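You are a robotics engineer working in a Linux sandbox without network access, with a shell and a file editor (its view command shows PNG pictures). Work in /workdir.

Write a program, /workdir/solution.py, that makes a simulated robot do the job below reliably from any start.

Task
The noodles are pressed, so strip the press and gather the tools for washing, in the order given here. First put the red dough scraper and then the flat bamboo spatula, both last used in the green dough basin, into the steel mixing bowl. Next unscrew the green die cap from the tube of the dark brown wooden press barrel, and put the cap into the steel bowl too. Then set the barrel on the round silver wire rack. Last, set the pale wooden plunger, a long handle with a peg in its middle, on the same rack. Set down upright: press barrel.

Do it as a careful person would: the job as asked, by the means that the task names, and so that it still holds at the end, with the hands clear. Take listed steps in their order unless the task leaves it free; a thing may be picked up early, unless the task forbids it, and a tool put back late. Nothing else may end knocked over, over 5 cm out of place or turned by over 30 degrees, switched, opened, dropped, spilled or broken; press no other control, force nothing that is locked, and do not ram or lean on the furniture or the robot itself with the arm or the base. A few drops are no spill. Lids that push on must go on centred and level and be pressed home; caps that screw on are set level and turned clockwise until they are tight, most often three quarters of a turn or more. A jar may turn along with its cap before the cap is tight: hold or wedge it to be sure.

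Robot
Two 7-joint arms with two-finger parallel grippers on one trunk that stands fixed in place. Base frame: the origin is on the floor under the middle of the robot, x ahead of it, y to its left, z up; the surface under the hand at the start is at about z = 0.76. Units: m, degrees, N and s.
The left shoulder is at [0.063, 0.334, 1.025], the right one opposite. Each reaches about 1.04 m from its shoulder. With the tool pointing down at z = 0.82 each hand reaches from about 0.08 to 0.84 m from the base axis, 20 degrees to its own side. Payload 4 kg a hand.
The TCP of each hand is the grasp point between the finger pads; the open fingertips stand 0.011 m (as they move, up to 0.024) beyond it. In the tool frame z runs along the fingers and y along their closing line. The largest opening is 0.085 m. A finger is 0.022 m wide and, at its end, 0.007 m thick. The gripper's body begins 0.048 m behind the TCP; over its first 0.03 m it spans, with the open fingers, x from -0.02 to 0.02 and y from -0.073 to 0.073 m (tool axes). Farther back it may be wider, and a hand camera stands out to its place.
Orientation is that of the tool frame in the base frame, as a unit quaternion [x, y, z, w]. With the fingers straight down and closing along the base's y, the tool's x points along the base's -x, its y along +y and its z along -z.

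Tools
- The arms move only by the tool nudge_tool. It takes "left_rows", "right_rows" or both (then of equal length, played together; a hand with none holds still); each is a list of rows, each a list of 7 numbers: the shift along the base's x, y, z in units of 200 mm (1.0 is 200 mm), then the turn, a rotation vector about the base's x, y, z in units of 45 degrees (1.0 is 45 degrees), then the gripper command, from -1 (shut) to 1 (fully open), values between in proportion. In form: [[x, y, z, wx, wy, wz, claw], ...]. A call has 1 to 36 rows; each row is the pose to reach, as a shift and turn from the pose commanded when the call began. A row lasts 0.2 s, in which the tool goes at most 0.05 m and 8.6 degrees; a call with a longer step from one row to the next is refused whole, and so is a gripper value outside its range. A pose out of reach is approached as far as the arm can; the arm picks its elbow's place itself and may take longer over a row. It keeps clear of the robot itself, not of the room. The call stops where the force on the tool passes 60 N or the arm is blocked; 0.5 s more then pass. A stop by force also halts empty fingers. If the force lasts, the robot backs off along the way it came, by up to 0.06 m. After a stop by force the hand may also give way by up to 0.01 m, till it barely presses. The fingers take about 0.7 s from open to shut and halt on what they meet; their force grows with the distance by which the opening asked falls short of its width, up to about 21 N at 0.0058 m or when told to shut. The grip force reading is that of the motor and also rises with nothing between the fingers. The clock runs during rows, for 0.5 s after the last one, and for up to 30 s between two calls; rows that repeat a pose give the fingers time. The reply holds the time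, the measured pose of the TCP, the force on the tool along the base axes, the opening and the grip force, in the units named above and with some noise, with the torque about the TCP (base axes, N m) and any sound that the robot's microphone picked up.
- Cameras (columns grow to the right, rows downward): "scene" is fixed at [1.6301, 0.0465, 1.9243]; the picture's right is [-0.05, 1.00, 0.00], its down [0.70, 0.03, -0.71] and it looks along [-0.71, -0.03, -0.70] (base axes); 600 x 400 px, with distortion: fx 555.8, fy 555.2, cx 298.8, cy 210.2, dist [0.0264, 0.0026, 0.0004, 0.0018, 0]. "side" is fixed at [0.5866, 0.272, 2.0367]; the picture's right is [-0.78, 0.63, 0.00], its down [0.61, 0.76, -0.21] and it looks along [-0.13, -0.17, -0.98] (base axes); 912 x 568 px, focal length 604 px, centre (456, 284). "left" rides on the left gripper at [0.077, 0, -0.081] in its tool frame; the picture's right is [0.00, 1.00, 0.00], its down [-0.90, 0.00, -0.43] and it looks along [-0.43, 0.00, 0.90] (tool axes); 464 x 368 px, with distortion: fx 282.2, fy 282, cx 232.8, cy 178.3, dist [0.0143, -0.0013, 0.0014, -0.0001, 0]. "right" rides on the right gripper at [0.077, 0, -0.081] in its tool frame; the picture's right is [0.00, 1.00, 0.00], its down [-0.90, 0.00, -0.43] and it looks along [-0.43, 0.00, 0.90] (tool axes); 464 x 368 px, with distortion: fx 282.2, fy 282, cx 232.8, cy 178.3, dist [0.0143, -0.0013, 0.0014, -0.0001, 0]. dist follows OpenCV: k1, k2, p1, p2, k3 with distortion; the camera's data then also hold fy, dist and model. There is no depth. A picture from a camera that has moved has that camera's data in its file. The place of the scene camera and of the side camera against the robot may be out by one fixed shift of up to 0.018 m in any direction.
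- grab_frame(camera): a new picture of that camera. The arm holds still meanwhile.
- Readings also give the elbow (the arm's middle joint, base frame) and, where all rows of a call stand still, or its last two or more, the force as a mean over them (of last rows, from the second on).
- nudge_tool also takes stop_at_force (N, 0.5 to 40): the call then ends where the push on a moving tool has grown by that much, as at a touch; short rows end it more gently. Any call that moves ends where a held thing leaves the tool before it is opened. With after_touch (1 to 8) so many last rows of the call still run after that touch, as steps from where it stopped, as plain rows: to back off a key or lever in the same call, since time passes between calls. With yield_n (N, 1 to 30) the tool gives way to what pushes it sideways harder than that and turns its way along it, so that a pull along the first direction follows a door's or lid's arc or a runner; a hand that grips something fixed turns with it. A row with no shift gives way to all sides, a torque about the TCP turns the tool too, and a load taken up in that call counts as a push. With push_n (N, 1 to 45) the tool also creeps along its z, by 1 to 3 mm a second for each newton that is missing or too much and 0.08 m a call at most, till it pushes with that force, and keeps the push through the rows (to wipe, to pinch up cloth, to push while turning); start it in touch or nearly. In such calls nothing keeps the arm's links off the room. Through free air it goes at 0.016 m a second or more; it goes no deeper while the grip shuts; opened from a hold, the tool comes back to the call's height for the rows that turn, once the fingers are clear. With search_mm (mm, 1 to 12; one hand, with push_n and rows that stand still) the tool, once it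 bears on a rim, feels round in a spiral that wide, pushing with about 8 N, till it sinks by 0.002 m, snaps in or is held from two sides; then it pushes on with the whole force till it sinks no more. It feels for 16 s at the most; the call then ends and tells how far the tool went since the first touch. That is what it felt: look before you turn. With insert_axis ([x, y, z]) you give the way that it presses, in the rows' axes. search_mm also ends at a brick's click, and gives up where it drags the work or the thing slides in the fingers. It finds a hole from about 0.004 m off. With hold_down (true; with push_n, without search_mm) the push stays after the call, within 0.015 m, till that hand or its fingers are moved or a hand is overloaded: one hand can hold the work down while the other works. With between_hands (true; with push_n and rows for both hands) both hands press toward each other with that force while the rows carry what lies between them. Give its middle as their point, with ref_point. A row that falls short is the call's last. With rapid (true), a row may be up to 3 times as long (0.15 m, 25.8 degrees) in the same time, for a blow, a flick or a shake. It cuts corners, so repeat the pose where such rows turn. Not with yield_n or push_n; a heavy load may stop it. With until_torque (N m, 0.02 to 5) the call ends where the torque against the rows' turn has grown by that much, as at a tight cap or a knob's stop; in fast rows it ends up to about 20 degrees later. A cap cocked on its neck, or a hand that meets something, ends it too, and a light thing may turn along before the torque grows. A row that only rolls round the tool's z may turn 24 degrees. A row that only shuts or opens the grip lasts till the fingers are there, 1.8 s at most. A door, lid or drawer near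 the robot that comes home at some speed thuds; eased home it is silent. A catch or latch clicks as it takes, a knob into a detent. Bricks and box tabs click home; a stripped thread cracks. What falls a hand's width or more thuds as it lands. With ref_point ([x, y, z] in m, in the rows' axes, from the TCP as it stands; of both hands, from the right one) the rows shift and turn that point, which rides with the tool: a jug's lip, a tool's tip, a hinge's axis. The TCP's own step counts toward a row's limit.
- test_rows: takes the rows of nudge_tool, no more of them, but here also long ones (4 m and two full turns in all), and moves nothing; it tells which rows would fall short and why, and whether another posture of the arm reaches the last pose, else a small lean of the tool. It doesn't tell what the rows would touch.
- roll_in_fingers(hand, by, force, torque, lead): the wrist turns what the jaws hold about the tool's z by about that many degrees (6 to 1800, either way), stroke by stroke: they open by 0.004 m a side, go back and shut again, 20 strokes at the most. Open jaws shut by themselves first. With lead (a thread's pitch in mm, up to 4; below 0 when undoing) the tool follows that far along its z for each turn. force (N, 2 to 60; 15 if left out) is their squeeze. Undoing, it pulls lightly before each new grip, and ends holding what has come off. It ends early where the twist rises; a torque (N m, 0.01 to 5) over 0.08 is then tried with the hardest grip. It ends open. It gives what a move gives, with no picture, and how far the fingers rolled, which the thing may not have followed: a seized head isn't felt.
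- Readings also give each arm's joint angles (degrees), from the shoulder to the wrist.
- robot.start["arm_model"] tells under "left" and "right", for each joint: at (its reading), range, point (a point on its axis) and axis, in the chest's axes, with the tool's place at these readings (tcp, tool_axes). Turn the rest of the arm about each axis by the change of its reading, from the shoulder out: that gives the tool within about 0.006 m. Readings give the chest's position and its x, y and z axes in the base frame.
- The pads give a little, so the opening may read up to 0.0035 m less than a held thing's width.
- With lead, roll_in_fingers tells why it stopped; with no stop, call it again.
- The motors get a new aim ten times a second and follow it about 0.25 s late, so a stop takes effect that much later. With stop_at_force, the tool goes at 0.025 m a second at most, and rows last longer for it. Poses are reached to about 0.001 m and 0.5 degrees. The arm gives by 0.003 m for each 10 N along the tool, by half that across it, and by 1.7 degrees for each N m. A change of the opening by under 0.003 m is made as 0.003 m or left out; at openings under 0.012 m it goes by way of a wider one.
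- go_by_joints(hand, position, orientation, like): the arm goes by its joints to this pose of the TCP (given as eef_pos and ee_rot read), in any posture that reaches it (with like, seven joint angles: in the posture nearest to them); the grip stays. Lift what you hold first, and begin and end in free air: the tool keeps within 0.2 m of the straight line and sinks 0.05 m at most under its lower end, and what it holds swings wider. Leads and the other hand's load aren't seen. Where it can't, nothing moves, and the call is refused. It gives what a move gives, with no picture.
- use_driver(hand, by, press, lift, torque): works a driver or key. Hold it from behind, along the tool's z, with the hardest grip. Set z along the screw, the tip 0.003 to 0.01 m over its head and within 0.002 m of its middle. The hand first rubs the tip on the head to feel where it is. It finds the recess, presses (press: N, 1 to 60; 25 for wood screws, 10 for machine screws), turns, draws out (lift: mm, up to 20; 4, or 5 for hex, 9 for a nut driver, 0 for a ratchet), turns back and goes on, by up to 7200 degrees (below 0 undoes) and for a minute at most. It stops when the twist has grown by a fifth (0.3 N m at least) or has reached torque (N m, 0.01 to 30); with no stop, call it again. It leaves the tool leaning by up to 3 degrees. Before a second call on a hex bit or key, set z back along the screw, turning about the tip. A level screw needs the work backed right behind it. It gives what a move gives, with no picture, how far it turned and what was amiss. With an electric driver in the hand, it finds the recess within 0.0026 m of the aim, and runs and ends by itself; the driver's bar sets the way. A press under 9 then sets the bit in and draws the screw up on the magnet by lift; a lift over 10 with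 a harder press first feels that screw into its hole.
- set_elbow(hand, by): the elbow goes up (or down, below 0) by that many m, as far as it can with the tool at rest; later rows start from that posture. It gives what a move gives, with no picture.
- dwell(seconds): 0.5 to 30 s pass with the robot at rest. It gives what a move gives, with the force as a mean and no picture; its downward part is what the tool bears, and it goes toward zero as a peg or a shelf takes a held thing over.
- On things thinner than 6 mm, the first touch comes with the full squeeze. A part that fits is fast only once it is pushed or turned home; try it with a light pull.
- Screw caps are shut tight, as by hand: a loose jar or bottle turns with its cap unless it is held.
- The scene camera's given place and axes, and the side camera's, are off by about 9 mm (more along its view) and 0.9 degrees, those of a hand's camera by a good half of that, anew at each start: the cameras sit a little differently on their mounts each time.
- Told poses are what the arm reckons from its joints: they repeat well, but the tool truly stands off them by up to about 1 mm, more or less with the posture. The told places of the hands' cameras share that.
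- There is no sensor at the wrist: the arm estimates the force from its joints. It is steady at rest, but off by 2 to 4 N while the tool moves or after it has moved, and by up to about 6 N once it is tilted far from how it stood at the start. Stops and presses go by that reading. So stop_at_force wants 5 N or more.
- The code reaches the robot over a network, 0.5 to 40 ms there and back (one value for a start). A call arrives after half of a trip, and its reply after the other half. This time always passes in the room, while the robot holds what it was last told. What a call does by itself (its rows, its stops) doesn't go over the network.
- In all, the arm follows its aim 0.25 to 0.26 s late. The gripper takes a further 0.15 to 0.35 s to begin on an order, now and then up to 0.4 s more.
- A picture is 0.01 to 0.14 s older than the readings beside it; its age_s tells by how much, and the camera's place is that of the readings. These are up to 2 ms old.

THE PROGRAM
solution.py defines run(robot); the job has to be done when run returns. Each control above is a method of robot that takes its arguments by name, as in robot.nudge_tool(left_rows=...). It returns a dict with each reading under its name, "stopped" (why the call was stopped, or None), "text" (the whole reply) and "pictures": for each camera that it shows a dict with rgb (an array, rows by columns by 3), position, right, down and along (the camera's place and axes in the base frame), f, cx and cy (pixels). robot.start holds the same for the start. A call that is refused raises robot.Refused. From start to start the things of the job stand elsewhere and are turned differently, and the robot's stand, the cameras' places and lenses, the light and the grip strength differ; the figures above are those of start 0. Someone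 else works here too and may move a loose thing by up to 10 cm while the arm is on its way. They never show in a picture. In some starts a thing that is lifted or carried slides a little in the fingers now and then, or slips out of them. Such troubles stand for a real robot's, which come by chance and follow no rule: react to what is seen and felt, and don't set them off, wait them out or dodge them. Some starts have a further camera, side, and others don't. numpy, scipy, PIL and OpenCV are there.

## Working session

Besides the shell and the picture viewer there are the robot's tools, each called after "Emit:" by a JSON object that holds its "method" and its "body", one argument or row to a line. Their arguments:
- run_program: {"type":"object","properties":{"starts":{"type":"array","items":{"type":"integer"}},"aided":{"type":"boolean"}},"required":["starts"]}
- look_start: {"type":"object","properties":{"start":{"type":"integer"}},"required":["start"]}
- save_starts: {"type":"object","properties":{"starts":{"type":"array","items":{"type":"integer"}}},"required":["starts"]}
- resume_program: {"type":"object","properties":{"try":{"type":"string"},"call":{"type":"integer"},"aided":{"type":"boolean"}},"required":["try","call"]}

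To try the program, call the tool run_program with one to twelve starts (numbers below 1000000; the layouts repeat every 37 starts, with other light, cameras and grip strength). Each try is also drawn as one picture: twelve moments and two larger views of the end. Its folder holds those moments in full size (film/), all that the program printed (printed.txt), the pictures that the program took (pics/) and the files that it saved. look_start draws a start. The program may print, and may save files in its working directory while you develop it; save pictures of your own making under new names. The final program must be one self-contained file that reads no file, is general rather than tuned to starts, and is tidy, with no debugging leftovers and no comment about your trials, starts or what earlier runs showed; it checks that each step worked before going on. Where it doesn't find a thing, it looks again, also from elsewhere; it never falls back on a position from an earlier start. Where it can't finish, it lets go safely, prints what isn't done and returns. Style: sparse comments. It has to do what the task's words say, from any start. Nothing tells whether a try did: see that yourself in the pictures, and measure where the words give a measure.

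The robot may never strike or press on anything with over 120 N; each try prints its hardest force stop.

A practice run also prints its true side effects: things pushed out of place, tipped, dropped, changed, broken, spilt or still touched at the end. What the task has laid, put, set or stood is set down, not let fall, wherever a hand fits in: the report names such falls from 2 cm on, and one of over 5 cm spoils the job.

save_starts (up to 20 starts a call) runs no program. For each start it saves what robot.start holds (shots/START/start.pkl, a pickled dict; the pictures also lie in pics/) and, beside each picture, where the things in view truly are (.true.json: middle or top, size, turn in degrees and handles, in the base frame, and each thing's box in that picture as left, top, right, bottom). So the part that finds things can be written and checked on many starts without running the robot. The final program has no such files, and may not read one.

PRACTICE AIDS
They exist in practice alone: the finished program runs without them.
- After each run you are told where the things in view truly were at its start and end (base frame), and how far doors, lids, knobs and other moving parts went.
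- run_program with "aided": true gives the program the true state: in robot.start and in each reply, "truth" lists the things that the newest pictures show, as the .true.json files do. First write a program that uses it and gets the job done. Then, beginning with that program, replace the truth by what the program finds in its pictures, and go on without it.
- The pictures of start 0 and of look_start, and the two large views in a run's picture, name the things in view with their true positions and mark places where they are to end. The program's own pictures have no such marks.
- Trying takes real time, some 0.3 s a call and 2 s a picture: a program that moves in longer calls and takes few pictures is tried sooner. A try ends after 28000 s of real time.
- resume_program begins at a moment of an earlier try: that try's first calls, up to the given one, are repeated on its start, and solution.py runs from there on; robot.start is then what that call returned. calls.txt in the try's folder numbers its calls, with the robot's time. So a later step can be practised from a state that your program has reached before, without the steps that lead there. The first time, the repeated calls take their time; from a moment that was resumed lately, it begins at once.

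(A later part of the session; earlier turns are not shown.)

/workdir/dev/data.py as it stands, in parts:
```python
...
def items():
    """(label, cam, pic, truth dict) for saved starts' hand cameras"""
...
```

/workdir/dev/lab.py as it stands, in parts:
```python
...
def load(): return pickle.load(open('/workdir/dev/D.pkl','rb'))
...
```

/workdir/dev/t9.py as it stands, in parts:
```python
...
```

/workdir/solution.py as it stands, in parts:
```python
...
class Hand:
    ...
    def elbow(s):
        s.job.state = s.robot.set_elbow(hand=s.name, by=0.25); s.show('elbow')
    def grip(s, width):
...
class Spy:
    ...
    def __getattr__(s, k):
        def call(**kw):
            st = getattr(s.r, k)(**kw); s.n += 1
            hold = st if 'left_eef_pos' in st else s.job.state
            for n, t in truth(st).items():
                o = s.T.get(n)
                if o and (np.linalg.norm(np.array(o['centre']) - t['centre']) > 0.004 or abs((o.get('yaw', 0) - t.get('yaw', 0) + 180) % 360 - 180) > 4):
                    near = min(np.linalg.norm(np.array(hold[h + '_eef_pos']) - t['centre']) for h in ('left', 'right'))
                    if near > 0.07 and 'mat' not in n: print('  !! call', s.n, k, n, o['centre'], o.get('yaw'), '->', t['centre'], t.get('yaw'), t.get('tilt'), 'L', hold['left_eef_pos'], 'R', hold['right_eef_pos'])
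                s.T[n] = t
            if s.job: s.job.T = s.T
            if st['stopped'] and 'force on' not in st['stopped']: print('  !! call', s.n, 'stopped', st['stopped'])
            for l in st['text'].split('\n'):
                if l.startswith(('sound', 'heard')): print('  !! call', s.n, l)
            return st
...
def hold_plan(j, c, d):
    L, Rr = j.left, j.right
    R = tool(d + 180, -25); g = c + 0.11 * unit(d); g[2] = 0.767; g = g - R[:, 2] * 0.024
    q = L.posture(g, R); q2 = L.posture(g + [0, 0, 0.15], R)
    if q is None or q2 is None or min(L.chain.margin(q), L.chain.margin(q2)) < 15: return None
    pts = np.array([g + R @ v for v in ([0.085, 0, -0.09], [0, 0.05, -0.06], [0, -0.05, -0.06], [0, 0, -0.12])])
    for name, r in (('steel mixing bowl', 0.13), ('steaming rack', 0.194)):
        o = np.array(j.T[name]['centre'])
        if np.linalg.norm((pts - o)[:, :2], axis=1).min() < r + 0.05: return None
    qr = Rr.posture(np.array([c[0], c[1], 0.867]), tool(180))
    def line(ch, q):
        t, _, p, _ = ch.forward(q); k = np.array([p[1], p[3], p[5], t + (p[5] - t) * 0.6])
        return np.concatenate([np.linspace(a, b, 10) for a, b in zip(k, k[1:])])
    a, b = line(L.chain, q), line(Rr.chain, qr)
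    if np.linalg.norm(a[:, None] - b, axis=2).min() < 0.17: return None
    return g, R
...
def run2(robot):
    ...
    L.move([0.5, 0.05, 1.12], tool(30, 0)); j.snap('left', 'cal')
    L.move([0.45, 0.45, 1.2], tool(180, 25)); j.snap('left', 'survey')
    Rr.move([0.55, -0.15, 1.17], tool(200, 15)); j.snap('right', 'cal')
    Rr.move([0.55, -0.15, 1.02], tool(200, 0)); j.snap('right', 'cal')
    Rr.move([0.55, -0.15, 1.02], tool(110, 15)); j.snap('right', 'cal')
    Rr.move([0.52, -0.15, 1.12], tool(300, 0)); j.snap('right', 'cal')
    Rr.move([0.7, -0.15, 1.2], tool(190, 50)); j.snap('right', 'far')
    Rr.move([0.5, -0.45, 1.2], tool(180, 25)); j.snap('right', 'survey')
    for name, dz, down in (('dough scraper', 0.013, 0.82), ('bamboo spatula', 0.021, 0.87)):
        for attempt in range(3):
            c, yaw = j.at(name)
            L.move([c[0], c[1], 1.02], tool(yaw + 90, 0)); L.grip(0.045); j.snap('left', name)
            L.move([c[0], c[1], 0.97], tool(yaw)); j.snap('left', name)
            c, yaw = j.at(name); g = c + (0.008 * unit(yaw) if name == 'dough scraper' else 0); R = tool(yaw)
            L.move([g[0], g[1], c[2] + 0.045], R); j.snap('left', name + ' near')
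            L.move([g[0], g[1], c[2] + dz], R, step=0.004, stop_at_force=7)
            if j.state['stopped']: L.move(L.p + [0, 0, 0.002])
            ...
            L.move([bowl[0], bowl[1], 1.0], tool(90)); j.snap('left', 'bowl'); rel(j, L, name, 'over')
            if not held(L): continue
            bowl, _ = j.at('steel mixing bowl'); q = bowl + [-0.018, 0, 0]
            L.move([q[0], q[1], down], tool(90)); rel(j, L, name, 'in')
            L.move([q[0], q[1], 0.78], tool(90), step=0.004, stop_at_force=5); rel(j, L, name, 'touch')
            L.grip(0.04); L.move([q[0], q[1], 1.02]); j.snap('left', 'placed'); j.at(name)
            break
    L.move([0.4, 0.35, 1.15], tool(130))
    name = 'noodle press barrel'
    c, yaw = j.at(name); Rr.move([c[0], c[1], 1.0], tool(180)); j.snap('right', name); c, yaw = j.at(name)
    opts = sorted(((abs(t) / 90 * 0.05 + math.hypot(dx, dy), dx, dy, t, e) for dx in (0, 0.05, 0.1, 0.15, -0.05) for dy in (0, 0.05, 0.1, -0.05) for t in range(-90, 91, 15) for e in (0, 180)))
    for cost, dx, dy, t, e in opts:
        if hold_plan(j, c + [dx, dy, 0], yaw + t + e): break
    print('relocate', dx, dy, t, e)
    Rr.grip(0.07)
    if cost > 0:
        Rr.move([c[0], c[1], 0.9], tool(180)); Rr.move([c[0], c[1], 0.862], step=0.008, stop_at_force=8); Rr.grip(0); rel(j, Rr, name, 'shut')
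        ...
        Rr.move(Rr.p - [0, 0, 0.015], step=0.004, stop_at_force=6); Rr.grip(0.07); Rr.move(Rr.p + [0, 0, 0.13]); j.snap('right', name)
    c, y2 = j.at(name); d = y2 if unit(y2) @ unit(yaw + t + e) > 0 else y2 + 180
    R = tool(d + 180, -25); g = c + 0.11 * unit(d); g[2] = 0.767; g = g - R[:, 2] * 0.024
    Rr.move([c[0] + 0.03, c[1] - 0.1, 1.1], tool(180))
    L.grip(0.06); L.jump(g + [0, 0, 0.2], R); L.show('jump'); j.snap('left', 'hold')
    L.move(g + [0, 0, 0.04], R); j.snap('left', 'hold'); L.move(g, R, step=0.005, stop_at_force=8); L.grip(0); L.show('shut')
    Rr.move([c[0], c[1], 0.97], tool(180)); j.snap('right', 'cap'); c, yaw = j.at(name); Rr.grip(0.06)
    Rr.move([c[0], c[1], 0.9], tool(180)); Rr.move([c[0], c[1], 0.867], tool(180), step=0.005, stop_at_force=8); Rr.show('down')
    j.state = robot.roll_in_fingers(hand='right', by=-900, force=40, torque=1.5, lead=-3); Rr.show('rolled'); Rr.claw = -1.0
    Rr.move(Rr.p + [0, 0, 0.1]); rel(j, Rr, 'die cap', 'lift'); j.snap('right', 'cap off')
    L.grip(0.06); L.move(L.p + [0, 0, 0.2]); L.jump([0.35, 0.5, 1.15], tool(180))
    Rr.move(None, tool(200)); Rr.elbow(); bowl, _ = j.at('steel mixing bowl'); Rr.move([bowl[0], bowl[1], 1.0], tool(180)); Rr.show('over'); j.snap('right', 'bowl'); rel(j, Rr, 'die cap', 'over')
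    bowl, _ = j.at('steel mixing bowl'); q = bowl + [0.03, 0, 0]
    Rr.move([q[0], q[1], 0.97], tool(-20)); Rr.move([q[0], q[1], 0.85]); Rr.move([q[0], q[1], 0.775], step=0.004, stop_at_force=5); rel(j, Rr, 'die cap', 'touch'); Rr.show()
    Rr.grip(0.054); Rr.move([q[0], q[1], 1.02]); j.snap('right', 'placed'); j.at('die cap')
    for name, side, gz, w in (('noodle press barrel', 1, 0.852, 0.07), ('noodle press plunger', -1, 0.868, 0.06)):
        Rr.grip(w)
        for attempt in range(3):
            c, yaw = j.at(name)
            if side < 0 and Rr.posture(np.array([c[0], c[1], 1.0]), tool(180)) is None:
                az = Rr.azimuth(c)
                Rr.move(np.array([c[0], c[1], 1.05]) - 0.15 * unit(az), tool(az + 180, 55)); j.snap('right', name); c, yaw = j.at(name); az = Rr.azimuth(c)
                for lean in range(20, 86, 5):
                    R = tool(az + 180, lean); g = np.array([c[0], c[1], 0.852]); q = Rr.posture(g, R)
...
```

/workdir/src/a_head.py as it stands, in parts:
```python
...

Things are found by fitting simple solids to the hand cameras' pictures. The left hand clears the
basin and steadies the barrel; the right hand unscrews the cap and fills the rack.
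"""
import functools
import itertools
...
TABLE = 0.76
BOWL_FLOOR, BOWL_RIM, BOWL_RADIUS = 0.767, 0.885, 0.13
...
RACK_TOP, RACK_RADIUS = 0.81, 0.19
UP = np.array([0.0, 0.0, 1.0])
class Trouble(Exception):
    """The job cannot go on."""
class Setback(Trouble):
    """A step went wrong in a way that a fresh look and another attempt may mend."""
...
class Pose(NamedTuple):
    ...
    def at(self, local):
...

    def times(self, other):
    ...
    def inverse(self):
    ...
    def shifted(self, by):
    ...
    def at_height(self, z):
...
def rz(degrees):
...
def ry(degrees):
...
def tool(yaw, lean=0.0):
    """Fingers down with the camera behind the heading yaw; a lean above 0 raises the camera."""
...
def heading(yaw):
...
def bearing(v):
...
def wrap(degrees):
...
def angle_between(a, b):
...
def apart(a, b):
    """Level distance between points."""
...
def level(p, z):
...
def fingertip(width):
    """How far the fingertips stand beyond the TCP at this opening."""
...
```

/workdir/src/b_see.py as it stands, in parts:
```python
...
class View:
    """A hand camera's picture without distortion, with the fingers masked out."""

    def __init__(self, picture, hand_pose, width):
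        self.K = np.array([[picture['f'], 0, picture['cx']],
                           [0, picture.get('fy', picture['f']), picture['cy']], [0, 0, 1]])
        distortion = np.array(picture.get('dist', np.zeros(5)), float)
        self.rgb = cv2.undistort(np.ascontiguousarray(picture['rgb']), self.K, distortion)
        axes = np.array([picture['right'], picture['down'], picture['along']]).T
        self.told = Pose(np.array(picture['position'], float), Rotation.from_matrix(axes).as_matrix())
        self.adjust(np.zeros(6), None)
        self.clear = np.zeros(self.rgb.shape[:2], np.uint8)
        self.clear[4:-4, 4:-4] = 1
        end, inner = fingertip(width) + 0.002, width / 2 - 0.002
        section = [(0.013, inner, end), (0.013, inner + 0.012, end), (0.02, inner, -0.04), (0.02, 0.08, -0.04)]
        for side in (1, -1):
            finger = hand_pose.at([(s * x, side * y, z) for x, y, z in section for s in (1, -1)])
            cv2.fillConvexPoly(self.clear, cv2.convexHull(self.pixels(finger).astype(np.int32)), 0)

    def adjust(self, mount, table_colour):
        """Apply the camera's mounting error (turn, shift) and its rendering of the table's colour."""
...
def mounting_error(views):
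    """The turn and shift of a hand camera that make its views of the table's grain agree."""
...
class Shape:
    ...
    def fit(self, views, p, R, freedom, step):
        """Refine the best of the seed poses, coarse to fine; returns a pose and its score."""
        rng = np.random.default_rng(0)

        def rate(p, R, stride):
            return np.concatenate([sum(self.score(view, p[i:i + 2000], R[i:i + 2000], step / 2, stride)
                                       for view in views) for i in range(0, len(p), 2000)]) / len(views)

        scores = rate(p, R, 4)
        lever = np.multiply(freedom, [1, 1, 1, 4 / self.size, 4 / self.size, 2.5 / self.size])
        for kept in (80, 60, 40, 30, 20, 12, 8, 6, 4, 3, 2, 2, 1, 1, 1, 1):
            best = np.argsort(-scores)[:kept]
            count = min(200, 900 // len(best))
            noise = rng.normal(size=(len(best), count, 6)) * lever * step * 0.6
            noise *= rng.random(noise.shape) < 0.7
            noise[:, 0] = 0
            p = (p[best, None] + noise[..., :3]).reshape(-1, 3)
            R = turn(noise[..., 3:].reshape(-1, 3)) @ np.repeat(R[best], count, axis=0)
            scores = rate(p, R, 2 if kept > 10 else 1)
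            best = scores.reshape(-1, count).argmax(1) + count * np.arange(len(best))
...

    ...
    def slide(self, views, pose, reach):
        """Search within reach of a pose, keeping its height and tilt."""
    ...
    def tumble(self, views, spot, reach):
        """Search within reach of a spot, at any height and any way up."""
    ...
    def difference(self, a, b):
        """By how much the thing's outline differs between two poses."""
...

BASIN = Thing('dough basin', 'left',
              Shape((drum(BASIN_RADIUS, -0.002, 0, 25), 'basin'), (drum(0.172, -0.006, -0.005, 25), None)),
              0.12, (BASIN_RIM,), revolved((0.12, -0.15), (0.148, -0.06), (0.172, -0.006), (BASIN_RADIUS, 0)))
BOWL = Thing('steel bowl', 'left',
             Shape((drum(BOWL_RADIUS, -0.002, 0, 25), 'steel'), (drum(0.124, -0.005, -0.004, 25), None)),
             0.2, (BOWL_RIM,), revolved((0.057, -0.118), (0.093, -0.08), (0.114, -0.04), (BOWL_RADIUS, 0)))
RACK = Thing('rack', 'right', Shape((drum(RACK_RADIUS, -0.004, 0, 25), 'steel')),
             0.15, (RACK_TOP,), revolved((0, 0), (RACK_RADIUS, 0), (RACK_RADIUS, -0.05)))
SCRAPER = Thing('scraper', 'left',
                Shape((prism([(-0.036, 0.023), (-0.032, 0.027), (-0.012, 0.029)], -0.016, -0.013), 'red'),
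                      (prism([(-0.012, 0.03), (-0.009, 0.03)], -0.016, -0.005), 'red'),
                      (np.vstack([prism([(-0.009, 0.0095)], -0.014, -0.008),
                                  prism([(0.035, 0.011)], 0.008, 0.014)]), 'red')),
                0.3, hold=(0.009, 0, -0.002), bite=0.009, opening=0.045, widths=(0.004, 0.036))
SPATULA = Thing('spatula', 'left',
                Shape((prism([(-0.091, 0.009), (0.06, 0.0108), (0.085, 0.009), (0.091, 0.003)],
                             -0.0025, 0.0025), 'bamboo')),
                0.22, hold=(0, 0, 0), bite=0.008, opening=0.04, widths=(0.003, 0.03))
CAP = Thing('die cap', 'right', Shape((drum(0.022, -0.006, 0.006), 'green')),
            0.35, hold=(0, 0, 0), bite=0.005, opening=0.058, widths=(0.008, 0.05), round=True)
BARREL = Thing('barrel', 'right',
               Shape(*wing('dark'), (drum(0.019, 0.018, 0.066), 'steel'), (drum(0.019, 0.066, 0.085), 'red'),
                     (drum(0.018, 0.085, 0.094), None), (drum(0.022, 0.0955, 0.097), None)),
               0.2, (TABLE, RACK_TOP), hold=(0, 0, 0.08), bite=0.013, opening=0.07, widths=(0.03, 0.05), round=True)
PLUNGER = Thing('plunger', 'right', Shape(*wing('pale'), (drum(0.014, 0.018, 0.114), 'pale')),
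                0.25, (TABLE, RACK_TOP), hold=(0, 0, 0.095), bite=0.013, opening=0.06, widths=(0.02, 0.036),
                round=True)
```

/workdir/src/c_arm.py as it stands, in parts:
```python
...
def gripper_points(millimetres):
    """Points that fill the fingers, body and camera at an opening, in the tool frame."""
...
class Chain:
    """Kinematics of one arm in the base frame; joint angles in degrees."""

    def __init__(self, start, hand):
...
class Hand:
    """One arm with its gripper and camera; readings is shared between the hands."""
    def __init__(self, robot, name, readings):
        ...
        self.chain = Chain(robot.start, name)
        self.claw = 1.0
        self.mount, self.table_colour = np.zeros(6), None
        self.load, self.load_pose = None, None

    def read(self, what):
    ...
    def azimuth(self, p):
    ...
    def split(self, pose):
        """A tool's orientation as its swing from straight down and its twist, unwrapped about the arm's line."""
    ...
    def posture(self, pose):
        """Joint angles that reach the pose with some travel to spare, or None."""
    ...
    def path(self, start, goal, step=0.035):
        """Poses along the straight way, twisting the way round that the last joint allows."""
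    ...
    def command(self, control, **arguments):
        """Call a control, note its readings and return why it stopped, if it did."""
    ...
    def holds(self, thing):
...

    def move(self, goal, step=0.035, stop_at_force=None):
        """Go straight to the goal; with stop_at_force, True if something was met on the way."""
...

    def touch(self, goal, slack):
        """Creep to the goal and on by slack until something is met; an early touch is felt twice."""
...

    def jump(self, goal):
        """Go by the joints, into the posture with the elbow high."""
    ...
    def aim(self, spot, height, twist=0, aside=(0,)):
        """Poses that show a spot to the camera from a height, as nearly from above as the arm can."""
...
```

```bash
cd /workdir; python - <<'EOF'
s=open('src/b_see.py').read()
s=s.replace('''        scores = rate(p, R, 4)
''','''        scores = rate(p, R, 4)
        order = np.argsort(-scores)[:4000]
        cells = np.c_[p[order] / (4 * step), R[order, :, 0], R[order, :, 2]].round()
        distinct = order[np.unique(cells, axis=0, return_index=True)[1]]
        p, R, scores = p[distinct], R[distinct], scores[distinct]
''').replace("for kept in (80, 60, 40,","for kept in (120, 70, 40,").replace("900 // len(best)","1000 // len(best)")
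s=s.replace("0.15, (RACK_TOP,)","0.2, (RACK_TOP,)")
open('src/b_see.py','w').write(s)
EOF
cat > src/d_job.py <<'EOF'


# The job

NEAR, FAR = TABLE + 0.37, TABLE + 0.52  # camera heights for a close and for a wide look
FREE_AIR = 0.97                         # an empty hand travels at least this high
STANDOFF = 0.055
CAP_SEAT = Pose(np.array([0, 0, 0.091]), np.eye(3))
SWEEP = [np.array([x, y, TABLE]) for x in (0.4, 0.65, 0.9) for y in np.arange(-0.75, 0.76, 0.25)]


def upright(p, yaw=0.0):
    return Pose(np.asarray(p, float), rz(yaw))


def back(pose, by):
    """A tool's pose drawn back along its fingers."""
    return pose.shifted(-pose.R[:, 2] * by)


def cheapest(options, possible, what):
    """The first of the (cost, option) pairs, by rising cost, that is possible."""
    for _, option in sorted(options, key=lambda pair: pair[0]):
        if possible(option):
            return option
    raise Setback(f'there is no way to {what}')


class Job:
    def __init__(self, robot):
        self.robot = robot
        readings = dict(robot.start)
        self.hands = {name: Hand(robot, name, readings) for name in ('left', 'right')}
        self.left, self.right = self.hands.values()
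        self.places = {}
        self.views = []

    # Room to move

    def obstacles(self, *ignored):
        clouds = [pose.at(thing.shape.points if thing.shell is None else thing.shell)
                  for thing, pose in self.places.items() if thing not in ignored]
        return cKDTree(np.vstack(clouds + [np.zeros((1, 3))]))

    @staticmethod
    def bulk(hand, pose, width=None):
        """Points of the gripper and its load with the tool at a pose."""
        points = gripper_points(round(1000 * (hand.width if width is None else width)))
        if hand.load:
            points = np.vstack([points, hand.load_pose.at(hand.load.shape.points[::2])])
        return pose.at(points)

    def room(self, hand, pose, obstacles, width=None):
        return obstacles.query(self.bulk(hand, pose, width), distance_upper_bound=0.05)[0].min()

    def fits(self, hand, poses, obstacles, margin, width=None):
        """Whether the arm can take all these poses and keep the margin from the obstacles."""
        if any(self.room(hand, pose, obstacles, width) < margin for pose in poses):
            return False
        for pose in poses:
            q = hand.posture(pose)
            if q is None:
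                return False
            links = hand.chain.links(q)
            if min(obstacles.query(links, distance_upper_bound=0.1)[0].min(), links[:, 2].min() - TABLE) < 0.06:
                return False
        return True

    def go(self, hand, goal):
        """Up as far as needed to pass over everything, across, and down to the goal."""
        start, obstacles = hand.pose, self.obstacles(hand.load)
        margin, lowest = (0.025, TABLE) if hand.load else (0.035, FREE_AIR)
        for z in np.arange(min(max(lowest, min(start.p[2], goal.p[2])), 1.09), 1.1, 0.01):
            up, over = (pose.at_height(max(z, pose.p[2])) for pose in (start, goal))
            if all(self.room(hand, pose, obstacles) > margin and self.bulk(hand, pose)[:, 2].min() > TABLE + margin
                   for pose in [up] + hand.path(up, over)):
                break
        try:
            if up.p[2] > start.p[2] + 0.002:
                hand.move(up)
            hand.move(over)
        except FellShort:
            with contextlib.suppress(FellShort):
                hand.move(hand.pose.at_height(max(hand.pose.p[2], 1.05)))
            hand.jump(over.at_height(max(over.p[2], 1.05)))
        if np.linalg.norm(hand.pose.p - goal.p) > 0.002:
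            hand.move(goal)

    def withdraw(self, hand):
        if hand.pose.p[2] < FREE_AIR - 0.01:
            with contextlib.suppress(FellShort):
                if not hand.load:
                    hand.move(back(hand.pose, STANDOFF))
                hand.move(hand.pose.at_height(max(FREE_AIR, hand.pose.p[2])))

    def park(self, hand):
        if np.linalg.norm(hand.pose.p - hand.rest.p) > 0.02:
            self.withdraw(hand)
            self.go(hand, hand.rest)

    # Finding things

    def survey(self):
        """Align both hand cameras on the table's grain and note roughly where everything stands."""
        for hand in (self.right, self.left):
            hand.jump(hand.rest)
            hand.grip(0.085)
        for hand, things in ((self.left, (BASIN, BOWL)), (self.right, (RACK, BARREL, PLUNGER))):
            wide = [((0.48, 0.46 * hand.side), FAR + 0.03, 0), ((0.48, 0.08 * hand.side), FAR + 0.03, 0),
                    ((0.82, -0.1), FAR, 0)]
            close = [((0.62, -0.1), NEAR, twist) for twist in (70, 0, -70)]
            views = []
            for spot, height, twist in wide + close:
                for pose in hand.aim(level(spot, TABLE), height, twist):
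                    self.go(hand, pose)
                    views.append(hand.view())
            self.park(hand)
            hand.mount = mounting_error(views)
            hand.table_colour = np.median(np.vstack([view.rgb[view.clear > 0] for view in views[-3:]]), axis=0)
            for view in views:
                view.adjust(hand.mount, hand.table_colour)
            for thing in things:
                found = [thing.shape.slide([view], upright(level(spot, thing.levels[0])), 0.3)
                         for view, (spot, _, _) in zip(views, wide)]
                pose, score = max(found, key=lambda pair: pair[1])
                if score > thing.least:
                    self.places[thing] = pose
                else:
                    self.locate(thing, level(wide[1][0], TABLE))
                    self.park(hand)
        return True

    @staticmethod
    def recognise(thing, views, spot, reach):
        """The best pose for a thing near a spot; standing, unless another way of lying fits clearly better."""
        found = [thing.shape.slide(views, upright(level(spot, z)), reach) for z in thing.levels]
        best = max(found, key=lambda pair: pair[1], default=None)
        if thing.hold:
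            pose, score = thing.shape.tumble(views, spot, reach)
            if best is None or (score > best[1] + 0.04 and thing.shape.difference(pose, best[0]) > 0.01):
                return pose, score
        return best

    def locate(self, thing, near=None, hand=None):
        """Look where the thing was last seen or is expected, then ever farther from there."""
        hand = hand or self.hands[thing.hand]
        close = NEAR if thing.hold else FAR
        spot = self.places[thing].p if thing in self.places else near
        looks = [(spot, close)] * (thing in self.places) + [(spot, FAR)]
        looks += [(other, FAR) for other in sorted(SWEEP, key=lambda other: apart(other, spot))
                  if other[1] * hand.side > -0.3]
        second_looks = 6
        while looks:
            spot, height = looks.pop(0)
            self.views = []
            for pose in hand.aim(spot, height, aside=(-0.06, 0.06) if thing.hold else (0,)):
                self.go(hand, pose)
                self.views.append(hand.view())
            if not self.views:
                continue
            pose, score = self.recognise(thing, self.views, spot, 0.2 if height == FAR else 0.13)
            if score > thing.least and height == close and apart(pose.p, spot) < 0.06:
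                self.places[thing] = pose
                return pose
            if score > 0.75 * thing.least and second_looks and (height != close or apart(pose.p, spot) > 0.03):
                second_looks -= 1
                looks.insert(0, (pose.p, close))
        raise Trouble(f'the {thing.name} is nowhere to be seen')

    def unmoved(self, thing, views):
        """Correct a thing's place from these views; False if it has moved or is not seen."""
        old = self.places[thing]
        pose, score = thing.shape.slide(views, old, 0.11)
        if score < 0.7 * thing.least:
            return False
        self.places[thing] = pose
        return thing.shape.difference(old, pose) < (0.008 if thing.hold else 0.015)

    def in_bowl(self, pose):
        self.unmoved(BOWL, self.views)
        return apart(pose.p, self.places[BOWL].p) < 0.095 and pose.p[2] < BOWL_RIM - 0.025

    def on_rack(self, pose):
        if pose.tilt > 8 or abs(pose.p[2] - RACK_TOP) > 0.012:
            return False
        self.unmoved(RACK, self.views)
        return apart(pose.p, self.places[RACK].p) < 0.12

    # Picking up and setting down

    def choose_grip(self, hand, thing):
        """The most nearly vertical grip for which the hand has room."""
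        pose, options = self.places[thing], []
        lines = [(pose.R @ heading(90 + yaw), abs(wrap(2 * yaw)) / 20)
                 for yaw in range(0, 360, 15 if thing.round else 180)]
        if thing in (SPATULA, CAP):
            lines += [(pose.R[:, 2], 0), (-pose.R[:, 2], 0)]
        for line, cost in lines:
            if abs(line[2]) > 0.72:
                continue
            if not thing.levels and abs(line[2]) < 0.4:
                line = heading(bearing(line))
            down = line * line[2] - UP
            down /= np.linalg.norm(down)
            for lean in (0, 15, -15, 30, -30, 42, -42, 54, -54, 66, 76, 85):
                R = np.c_[np.cross(line, down), line, down] @ ry(lean)
                grip = back(Pose(pose.at(thing.hold), R), fingertip(0.03) - thing.bite)
                slant = angle_between(R[:, 2], -UP)
                sunk = TABLE + 0.001 - self.bulk(hand, grip, 0.03)[:, 2].min()
                if sunk > 0.012 * math.cos(math.radians(slant)):
                    continue
                grip = back(grip, max(sunk, 0) / -R[2, 2])
                askew = angle_between(R[:, 2], -pose.R[:, 2]) if thing.levels else 0
                options.append((cost + max(slant, askew) + askew / 5 + abs(hand.split(grip)[2]) / 30, grip))
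        obstacles = self.obstacles(thing)

        def possible(grip):
            way = [grip, back(grip, STANDOFF / 2)] + [back(grip, STANDOFF).shifted(UP * z) for z in (0, 0.03, 0.07)]
            return self.fits(hand, way, obstacles, 0.005, thing.opening)

        return cheapest(options, possible, f'grip the {thing.name}')

    def pick(self, hand, thing):
        grip = self.choose_grip(hand, thing)
        point = self.places[thing].at(thing.hold)
        hand.grip(thing.opening)
        self.go(hand, back(grip, STANDOFF))
        if not self.unmoved(thing, [hand.view()]):
            raise Setback(f'the {thing.name} has moved')
        grip = grip.shifted(self.places[thing].at(thing.hold) - point)
        hand.move(back(grip, STANDOFF - 0.005))
        self.close_on(hand, grip)
        if not hand.holds(thing):
            raise Setback(f'the fingers missed the {thing.name}')
        hand.load, hand.load_pose = thing, hand.pose.inverse().times(self.places[thing])

    @staticmethod
    def close_on(hand, grip):
        if hand.touch(grip):
            if np.linalg.norm(hand.pose.p - grip.p) > 0.012:
                raise Setback('the fingers met something on their way in')
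            hand.move(back(hand.pose, 0.002))
        hand.grip(0)

    def set_down(self, hand, goal, feel):
        """Feel the way down over the last stretch, and let go once the load is borne."""
        self.go(hand, goal.shifted(UP * feel))
        thing = hand.load
        foot = goal.times(hand.load_pose).at(thing.shape.corners)[:, 2].min()
        hand.touch(goal, foot - TABLE + 0.01)
        self.release(hand)
        self.withdraw(hand)

    def release(self, hand):
        thing, hand.load = hand.load, None
        self.places[thing] = hand.pose.times(hand.load_pose)
        hand.grip(thing.opening)

    def stand(self, hand, targets, floor, suits=lambda target: True):
        """Set the load down at the cheapest of the (cost, upright pose) targets that suits and has room."""
        obstacles = self.obstacles(hand.load, RACK if floor == RACK_TOP else None)
        to_tool = hand.load_pose.inverse()

        def possible(target):
            goal = target.times(to_tool)
            return (self.fits(hand, [goal, goal.shifted(UP * 0.06)], obstacles, 0.02, hand.load.opening)
                    and self.bulk(hand, goal)[:, 2].min() > floor - 0.001 and suits(target))

        twist = hand.split(hand.pose)[2]
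        options = [(cost + abs(hand.split(target.times(to_tool))[2] - twist) / 2000, target)
                   for cost, target in targets]
        self.set_down(hand, cheapest(options, possible, f'stand the {hand.load.name}').times(to_tool), 0.025)

    def stand_on_table(self, hand, suits=lambda target: True):
        """Stand the load on the table, as near as may be, where it can be taken from above."""
        now, shoulder = hand.pose.times(hand.load_pose), hand.chain.points[1]
        spots = [level(now.p, TABLE) + [x, y, 0] for x, y in itertools.product(np.arange(-9, 4) * 0.05, np.arange(-4, 5) * 0.05)]
        targets = [(apart(spot, now.p), upright(spot, now.yaw + yaw)) for spot in spots for yaw in range(0, 360, 15)
                   if spot[0] > 0.38 and -0.4 < spot[1] < 0 and apart(spot, shoulder) < 0.66]
        self.stand(hand, targets, TABLE, suits)

    def put_on_rack(self, hand):
        """Side by side on the rack, each with its wing along the way it comes."""
        rack = self.places[RACK].p
        along = bearing(rack - hand.pose.p) if hand.load is BARREL else self.places[BARREL].yaw
        targets = []
        for yaw, offset in itertools.product(range(0, 360, 30), (0.055, -0.055, 0.075, -0.075, 0.1, -0.1)):
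            p = rack + offset * heading(along + yaw + 90)
            cost = 10 * abs(offset) + abs(wrap(2 * yaw)) / 400
            if hand.load is BARREL:
                cost -= apart(p, self.places[PLUNGER].p) / 2
            targets.append((cost, upright(p, along + yaw)))
        self.stand(hand, targets, RACK_TOP)

    def put_in_bowl(self, hand):
        """The long tools lie to one side, along the way they come; the cap goes where they leave most room."""
        thing, bowl = hand.load, self.places[BOWL].p
        along = bearing(self.places[BASIN].p - bowl)
        depth = hand.load_pose.at(thing.shape.corners)[:, 2].max()

        def goal(side, offset, yaw):
            return Pose(level(bowl + offset * heading(side) - tool(yaw) @ hand.load_pose.p, BOWL_FLOOR + depth), tool(yaw))

        if thing is CAP:
            tools = self.obstacles(BOWL)
            options = [(-min(self.room(hand, pose.shifted(UP * z), tools, CAP.opening) for z in (0, 0.02, 0.04))
                        + abs(hand.split(pose)[2]) / 30000, pose)
                       for pose in (goal(yaw, 0.03, yaw) for yaw in range(0, 360, 15))]
        else:
            twist = hand.split(hand.pose)[2]
            options = [(abs(hand.split(pose)[2] - twist), pose)
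                       for pose in (goal(along + 90, 0.018, along + flip) for flip in (0, 180))]
        pose = cheapest(options, lambda pose: all(hand.posture(pose.at_height(z)) is not None for z in (pose.p[2], 1.0)),
                        'reach into the bowl')
        self.go(hand, pose.at_height(1.0))
        if not self.unmoved(BOWL, [hand.view()]):
            self.locate(BOWL, hand=hand)
            raise Setback('the bowl has moved')
        pose = pose.shifted(self.places[BOWL].p - bowl)
        hand.move(pose.shifted(UP * 0.14))
        hand.move(pose.shifted(UP * 0.075))
        hand.touch(pose, 0.02)
        self.release(hand)
        self.withdraw(hand)

    # The cap

    def steadying_grip(self, barrel, spare=0.0):
        """Where the left hand can hold a wing while the right one works on the cap, or None."""
        above = Pose(barrel.at(CAP_SEAT.p), tool(self.right.azimuth(barrel.p) + 180))
        q = self.right.posture(above)
        if q is None or barrel.tilt > 8:
            return None
        right_arm, obstacles = cKDTree(self.right.chain.links(q)), self.obstacles(BARREL)
        for yaw in sorted((barrel.yaw, barrel.yaw + 180), key=lambda yaw: -heading(yaw)[1]):
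            tips = Pose(barrel.p + 0.11 * heading(yaw) + 0.007 * UP, tool(yaw + 180, -25))
            grip = back(tips, fingertip(0.03))
            way = [grip.shifted(UP * z) for z in (0, 0.05, 0.1, 0.2)]
            if self.fits(self.left, way, obstacles, 0.015 + spare, 0.06):
                if right_arm.query(self.left.chain.links(self.left.posture(grip)))[0].min() > 0.17 + spare:
                    return grip
        return None

    def is_capped(self, barrel):
        seat = barrel.times(CAP_SEAT)
        pose, score = CAP.shape.slide(self.views, seat, 0.005)
        return score > CAP.least and apart(pose.p, seat.p) < 0.012

    def unscrew(self):
        left, right, barrel = self.left, self.right, self.places[BARREL]
        self.places.pop(CAP, None)
        grip = self.steadying_grip(barrel)
        if grip is None:
            self.pick(right, BARREL)
            return
        facing = tool(right.azimuth(barrel.p) + 180)
        self.go(right, Pose(level(barrel.p + [0.02, -0.12, 0], 1.1), facing))
        right.grip(0.062)
        left.grip(0.06)
        self.go(left, grip.shifted(UP * 0.05))
        if not self.unmoved(BARREL, [right.view()]):
            raise Setback('the barrel has moved')
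        self.close_on(left, grip)
        if not 0.02 < left.width < 0.04:
            raise Setback("the fingers missed the barrel's wing")
        seat = barrel.times(CAP_SEAT)
        self.go(right, Pose(seat.p + 0.07 * UP, facing))
        cap, score = CAP.shape.slide([right.view()], seat, 0.02)
        if score < CAP.least or apart(cap.p, seat.p) > 0.012:
            raise Setback('the cap is not where it was')
        work = Pose(cap.p + 0.016 * UP, facing)
        right.move(work.shifted(UP * 0.035))
        if right.touch(work):
            raise Setback('the fingers met something on their way to the cap')
        right.claw = -1.0
        stopped = right.command('roll_in_fingers', hand='right', by=-900, force=40, torque=1.5, lead=-3)
        if 'come off' not in (stopped or '') or not right.holds(CAP):
            raise Setback('the cap has not come off')
        right.load, right.load_pose = CAP, Pose(np.array([0, 0, 0.016]), tool(0))
        self.places[CAP] = cap
        if right.move(right.pose.shifted(UP * 0.025), step=0.005, stop_at_force=12):
            self.release(right)
            raise Setback('the cap still holds on')
        right.move(Pose(right.pose.p + [0, -0.03, 0.05], facing))
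        right.command('set_elbow', hand='right', by=0.25)
        left.grip(0.06)
        self.park(left)

    # Each step does one round of work and returns True once it sees that its part is done.

    def tool_to_bowl(self, thing):
        hand = self.left
        self.park(self.right)
        if not hand.load:
            if self.in_bowl(self.locate(thing, self.places[BASIN].p)):
                return True
            self.pick(hand, thing)
        self.put_in_bowl(hand)

    def cap_to_bowl(self):
        hand = self.right
        self.park(self.left)
        if not hand.load:
            if CAP in self.places and self.in_bowl(self.locate(CAP)):
                return True
            barrel = self.locate(BARREL)
            if self.is_capped(barrel):
                self.unscrew()
            elif not self.in_bowl(self.locate(CAP, barrel.p)):
                self.pick(hand, CAP)
        if hand.load is BARREL:
            self.stand_on_table(hand, lambda target: self.steadying_grip(target, 0.015) is not None)
        elif hand.load:
            self.put_in_bowl(hand)

    def part_to_rack(self, thing):
        hand = self.right
        if not hand.load:
            if apart(self.places[thing].p, self.places[RACK].p) > RACK_RADIUS:
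                self.locate(RACK)
            if self.on_rack(self.locate(thing)):
                return True
            self.pick(hand, thing)
        if angle_between(hand.load_pose.R[:, 2], -UP) > 35:
            self.stand_on_table(hand)
        else:
            self.put_on_rack(hand)

    def repeat(self, step):
        for _ in range(12):
            try:
                if step():
                    return
            except (Setback, self.robot.Refused) as setback:
                print(f'Trying again: {setback}')
                self.recover()
        raise Trouble('it failed too often')

    def recover(self):
        """Open whatever holds nothing that is being carried, and lift both hands clear."""
        for hand in (self.right, self.left):
            if hand.load and not hand.holds(hand.load):
                thing = hand.load
                self.release(hand)
                self.places[thing] = self.places[thing].at_height(RACK_TOP)
            elif not hand.load and hand.claw < -0.9:
                hand.grip(min(0.085, max(0.045, hand.width + 0.025)))
            with contextlib.suppress(Setback, self.robot.Refused):
                self.withdraw(hand)

    def finish(self):
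        """Set down whatever is still held and take the hands out of the way."""
        self.recover()
        for hand in (self.right, self.left):
            with contextlib.suppress(Trouble, self.robot.Refused):
                if hand.load:
                    hand.touch(hand.pose.at_height(TABLE))
                    self.release(hand)
                self.park(hand)


def run(robot):
    job = Job(robot)
    steps = [('look over the table', job.survey),
             ('put the scraper into the bowl', lambda: job.tool_to_bowl(SCRAPER)),
             ('put the spatula into the bowl', lambda: job.tool_to_bowl(SPATULA)),
             ('unscrew the cap and put it into the bowl', job.cap_to_bowl),
             ('set the barrel on the rack', lambda: job.part_to_rack(BARREL)),
             ('set the plunger on the rack', lambda: job.part_to_rack(PLUNGER))]
    try:
        while steps:
            job.repeat(steps[0][1])
            steps.pop(0)
        print('All done.')
    except Trouble as trouble:
        print(f'Stopped: {trouble}. Not done: ' + '; '.join(name for name, _ in steps) + '.')
    finally:
        job.finish()
EOF
sed -i 's/^import functools$/import contextlib\nimport functools/' src/a_head.py
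python - <<'EOF'
s=open('/workdir/src/c_arm.py').read()
s=s.replace("""        self.claw = 1.0
""","""        self.rest = Pose(np.array([0.4, 0.5 * self.side, 1.15]), tool(180, 10))
        self.claw = 1.0
""").replace("def touch(self, goal, slack):","def touch(self, goal, slack=0.0):")
open('/workdir/src/c_arm.py','w').write(s)
EOF
cat > dev/tail.py <<'EOF'


# ---- development only ----
import pickle, time, traceback
NAMES = {'scraper': 'dough scraper', 'spatula': 'bamboo spatula', 'barrel': 'noodle press barrel', 'plunger': 'noodle press plunger', 'die cap': 'die cap', 'steel bowl': 'steel mixing bowl', 'rack': 'steaming rack', 'dough basin': 'dough basin'}
MID = {'barrel': 0.047, 'plunger': 0.057, 'steel bowl': -0.063, 'rack': -0.024, 'dough basin': -0.076}
def _truth(st):
    tr = st.get('truth')
    if isinstance(tr, dict): tr = tr.get('things', tr)
    return {t['name']: t for t in tr or [] if 'centre' in t and t['name'] in NAMES.values()}
class Spy:
    def __init__(s, robot):
        s.r = robot; s.start = robot.start; s.Refused = robot.Refused; s.T = _truth(robot.start); s.n = 0; s.st = robot.start; s.tag = ''; s.fresh = {}
    def __getattr__(s, k):
        def call(**kw):
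            s.n += 1
            st = getattr(s.r, k)(**kw)
            if 'left_eef_pos' in st: s.st = st
            for n, t in _truth(st).items():
                o = s.T.get(n)
                if o and (np.linalg.norm(np.array(o['centre']) - t['centre']) > 0.004 or (n != 'die cap' and abs(wrap(o.get('yaw', 0) - t.get('yaw', 0))) > 4)):
                    held = [h.load.name for h in JOB[0].hands.values() if h.load] if JOB else []
                    if not any(NAMES[x] == n or (x == 'barrel' and n == 'die cap') for x in held): say('~ moved', n.split()[-1], o['centre'], o.get('yaw'), '->', t['centre'], t.get('yaw'), t.get('tilt'))
                s.T[n] = t
            if st['stopped'] and not (kw.get('stop_at_force') and 'force' in st['stopped']) and 'come off' not in st['stopped']: say('!! stopped', k, st['stopped'][:110])
            for l in st['text'].split('\n'):
                if l.startswith(('sound', 'heard')): say('!!', l[:100])
            return st
        return call
JOB, SPY = [], []
def say(*a): print('[%d %.0fs]' % (SPY[0].n, SPY[0].st['t']), *a)
def err(thing, pose):
    t = SPY[0].T.get(NAMES[thing.name])
    out = 'at %s yaw %.0f tilt %.0f' % (pose.p.round(3), pose.yaw, pose.tilt)
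    if t:
        out += ' | err %s' % ((pose.at([0, 0, MID.get(thing.name, 0)]) - t['centre']) * 1000).round().astype(int)
        if thing.hold and thing is not CAP: out += ' yaw %.0f' % (wrap(2 * (pose.yaw - t['yaw'])) / 2)
        if t.get('tilt'): out += ' tilt %s' % t['tilt']
    return out
def patch(cls, name):
    def deco(f):
        old = cls.__dict__[name]; static = isinstance(old, staticmethod); old = old.__func__ if static else old
        new = lambda *a, **k: f(old, *a, **k)
        setattr(cls, name, staticmethod(new) if static else new)
    return deco
@patch(Job, '__init__')
def _(old, self, robot): old(self, robot); JOB.append(self)
@patch(Hand, 'view')
def _(old, self):
    pic = self.robot.grab_frame(camera=self.name)['pictures'][self.name]
    v = View(pic, self.pose, self.width); v.adjust(self.mount, self.table_colour); v.n = SPY[0].n
    pickle.dump(dict(n=v.n, cam=self.name, pic={k: x for k, x in pic.items()}, pose=tuple(self.pose), width=self.width, mount=self.mount, white=self.table_colour, truth=dict(SPY[0].T), tag=[f.name for f in traceback.extract_stack()[-6:-2]]), open('log.pkl', 'ab'))
    return v
@patch(Job, 'survey')
def _(old, self):
    r = old(self)
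    pickle.dump({h.name: (h.mount, h.table_colour) for h in self.hands.values()}, open('cal.pkl', 'wb'))
    for t, p in self.places.items(): say('survey', t.name, err(t, p))
    return r
@patch(Job, 'recognise')
def _(old, thing, views, spot, reach):
    pose, q = old(thing, views, spot, reach); say('see', thing.name, 'q %.2f' % q, err(thing, pose)); return pose, q
@patch(Job, 'unmoved')
def _(old, self, thing, views):
    p = self.places[thing]; last = []
    f = thing.shape.slide
    thing.shape.slide = lambda *a: (last.append(f(*a)), last[-1])[1]
    r = old(self, thing, views); del thing.shape.slide
    if not r or thing.hold: say('  check' if r else '  CHECK FAILED', thing.name, 'q %.2f' % last[0][1], 'diff %.0f' % (1000 * thing.shape.difference(p, last[0][0])), err(thing, last[0][0]).split('|')[-1])
    return r
@patch(Hand, 'touch')
def _(old, self, goal, slack=0.0):
    r = old(self, goal, slack)
    if r or slack: say('  touch' if r else '  NO TOUCH', 'z %.4f goal %.4f' % (self.pose.p[2], goal.p[2]), 'F', self.read('force'), 'w %.4f' % self.width)
    return r
@patch(Hand, 'jump')
def _(old, self, goal):
    old(self, goal)
    if self.table_colour is not None: say('!! jump', self.name, goal.p.round(2), self.read('joint angles').round())
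@patch(Job, 'close_on')
def _(old, hand, grip):
    old(hand, grip); say('  shut', hand.name, 'z %.4f slant %.0f w %.4f' % (hand.pose.p[2], angle_between(grip.R[:, 2], -UP), hand.width), hand.read('joint angles').round().astype(int))
_run = run
def run(robot):
    SPY.append(Spy(robot)); t = time.time()
    try: _run(SPY[0])
    except Exception: print('!!', traceback.format_exc()[-900:])
    say('end; cpu %.0f s' % time.process_time())
EOF
cat > dev/build.sh <<'EOF'
#!/bin/sh
cd /workdir; cat src/a_head.py src/b_see.py src/c_arm.py src/d_job.py "$@" > solution.py; python -m py_compile solution.py
EOF
chmod +x dev/build.sh; dev/build.sh dev/tail.py; python -c "
import time;t=time.time()
import solution;print(time.time()-t, len(solution.gripper_points(40)), len(solution.BASIN.shell), len(solution.RACK.shell))"; python dev/t9.py capped | awk '/<<</'
```

```text
0.44698405265808105 1060 3909 4043
```

Emit:
{"method": "run_program", "body": {
  "starts": [0],
  "aided": true
}}

```text
start 0: the program ran to its end; ended at 490 s after 316 calls; force stops 0; side effects: none; picture: runs/009_start0/film.png
truly, at the start (base frame, m): dough scraper middle [0.48, 0.538, 0.86], turned -142.0 degrees; steel mixing bowl middle [0.39, 0.15, 0.822], turned -90.0 degrees; bamboo spatula middle [0.307, 0.461, 0.855], turned 99.0 degrees; noodle press barrel middle [0.487, -0.154, 0.807], turned -154.0 degrees; die cap middle [0.487, -0.154, 0.851], turned -154.0 degrees; steaming rack top [0.55, -0.45, 0.81], turned -90.0 degrees; noodle press plunger middle [0.935, -0.013, 0.817], turned -118.0 degrees; steaming rack middle [0.55, -0.45, 0.786], turned -90.0 degrees
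truly, at the end (base frame, m): dough scraper middle [0.374, 0.164, 0.773], turned 90.0 degrees; steel mixing bowl middle [0.39, 0.157, 0.822], turned -89.0 degrees; bamboo spatula middle [0.38, 0.166, 0.804], turned 88.0 degrees; noodle press barrel middle [0.496, -0.461, 0.857], turned -78.0 degrees; die cap middle [0.377, 0.132, 0.81], turned 86.0 degrees; steaming rack top [0.55, -0.45, 0.81], turned -90.0 degrees; noodle press plunger middle [0.604, -0.438, 0.867], turned -77.0 degrees; dough basin middle [0.4, 0.493, 0.835], turned -90.0 degrees; cassava dough middle [0.396, 0.486, 0.809]; steaming rack middle [0.55, -0.45, 0.786], turned -90.0 degrees
yaw -0
[181 255s]   shut right z 0.8502 slant 0 w 0.0437 [ 10  35 -18  99  14  48  -9]
[185 260s]   touch z 0.8500 goal 0.8502 F [-1.1 -1.4  2.1] w 0.0437
[192 267s] see barrel q 0.58 at [ 0.488 -0.155  0.76 ] yaw 55 tilt 0 | err [ 1 -1  0] yaw -1
[198 278s]   check barrel q 0.63 diff 2  err [2 1 0] yaw -0
[200 283s]   shut left z 0.7892 slant 25 w 0.0293 [ 12  65 -34  59   6  63 -87]
[206 317s] ~ moved cap [0.487, -0.154, 0.851] -124.0 -> [0.487, -0.155, 0.86] -95.0 0
[221 350s]   touch z 0.8279 goal 0.7890 F [-1.8 -2.2  1.3] w 0.0437
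[228 357s] see die cap q 0.73 at [0.377 0.132 0.808] yaw -151 tilt 7 | err [ 0  0 -2] tilt 9
[230 362s] see rack q 0.45 at [ 0.552 -0.45   0.81 ] yaw 92 tilt 0 | err [2 0 0]
[234 368s] see barrel q 0.59 at [ 0.486 -0.156  0.76 ] yaw 56 tilt 0 | err [-1 -1  0] yaw -0
[238 373s]   check barrel q 0.47 diff 1  err [0 1 0] yaw -0
[241 379s]   shut right z 0.8508 slant 0 w 0.0379 [ 14  35 -13  99  10  48  25]
[242 380s] !! stopped nudge_tool stopped in row 3 (right hand): the held thing left the tool; the commanded pose is now the measured one
Trying again: the barrel slipped out
[248 389s] see rack q 0.48 at [ 0.55 -0.45  0.81] yaw -176 tilt 0 | err [0 0 0]
[252 395s] see barrel q 0.60 at [ 0.488 -0.153  0.76 ] yaw -126 tilt 0 | err [0 0 0] yaw 0
[256 400s]   check barrel q 0.46 diff 1  err [1 0 0] yaw 0
[259 406s]   shut right z 0.8511 slant 0 w 0.0379 [ 13  34 -14  99  11  47  22]
[263 412s]   touch z 0.9010 goal 0.9011 F [ 0.  -0.6  1.7] w 0.0379
[270 421s] see barrel q 0.72 at [ 0.497 -0.462  0.81 ] yaw 102 tilt 0 | err [ 1 -1  0] yaw 0
[272 424s] see rack q 0.43 at [ 0.551 -0.449  0.81 ] yaw -176 tilt 0 | err [1 1 0]
[276 429s] see plunger q 0.53 at [ 0.935 -0.014  0.76 ] yaw -118 tilt 0 | err [ 0 -1  0] yaw 0
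[280 434s]   check plunger q 0.34 diff 1  err [ 1 -1  0] yaw 0
[283 440s]   shut right z 0.8617 slant 54 w 0.0283 [  5  73 -33  44  24  15  11]
[287 447s]   touch z 0.8628 goal 0.8617 F [-1.9  1.5 -1.4] w 0.0283
[292 454s] see rack q 0.42 at [ 0.55  -0.449  0.81 ] yaw -175 tilt 0 | err [0 1 0]
[296 460s] see plunger q 0.55 at [ 0.636 -0.063  0.76 ] yaw 63 tilt 0 | err [ 1 -1  0] yaw -0
[300 465s]   check plunger q 0.52 diff 1  err [1 0 0] yaw -0
[303 471s]   shut right z 0.8665 slant 0 w 0.0283 [  6  63 -54  54  47  81  14]
[307 478s]   touch z 0.9163 goal 0.9165 F [-1.5  0.2  1.2] w 0.0283
[315 487s] see plunger q 0.66 at [ 0.605 -0.44   0.81 ] yaw 103 tilt 0 | err [ 1 -2  0] yaw -0
All done.
[316 490s] end; cpu 40 s
```

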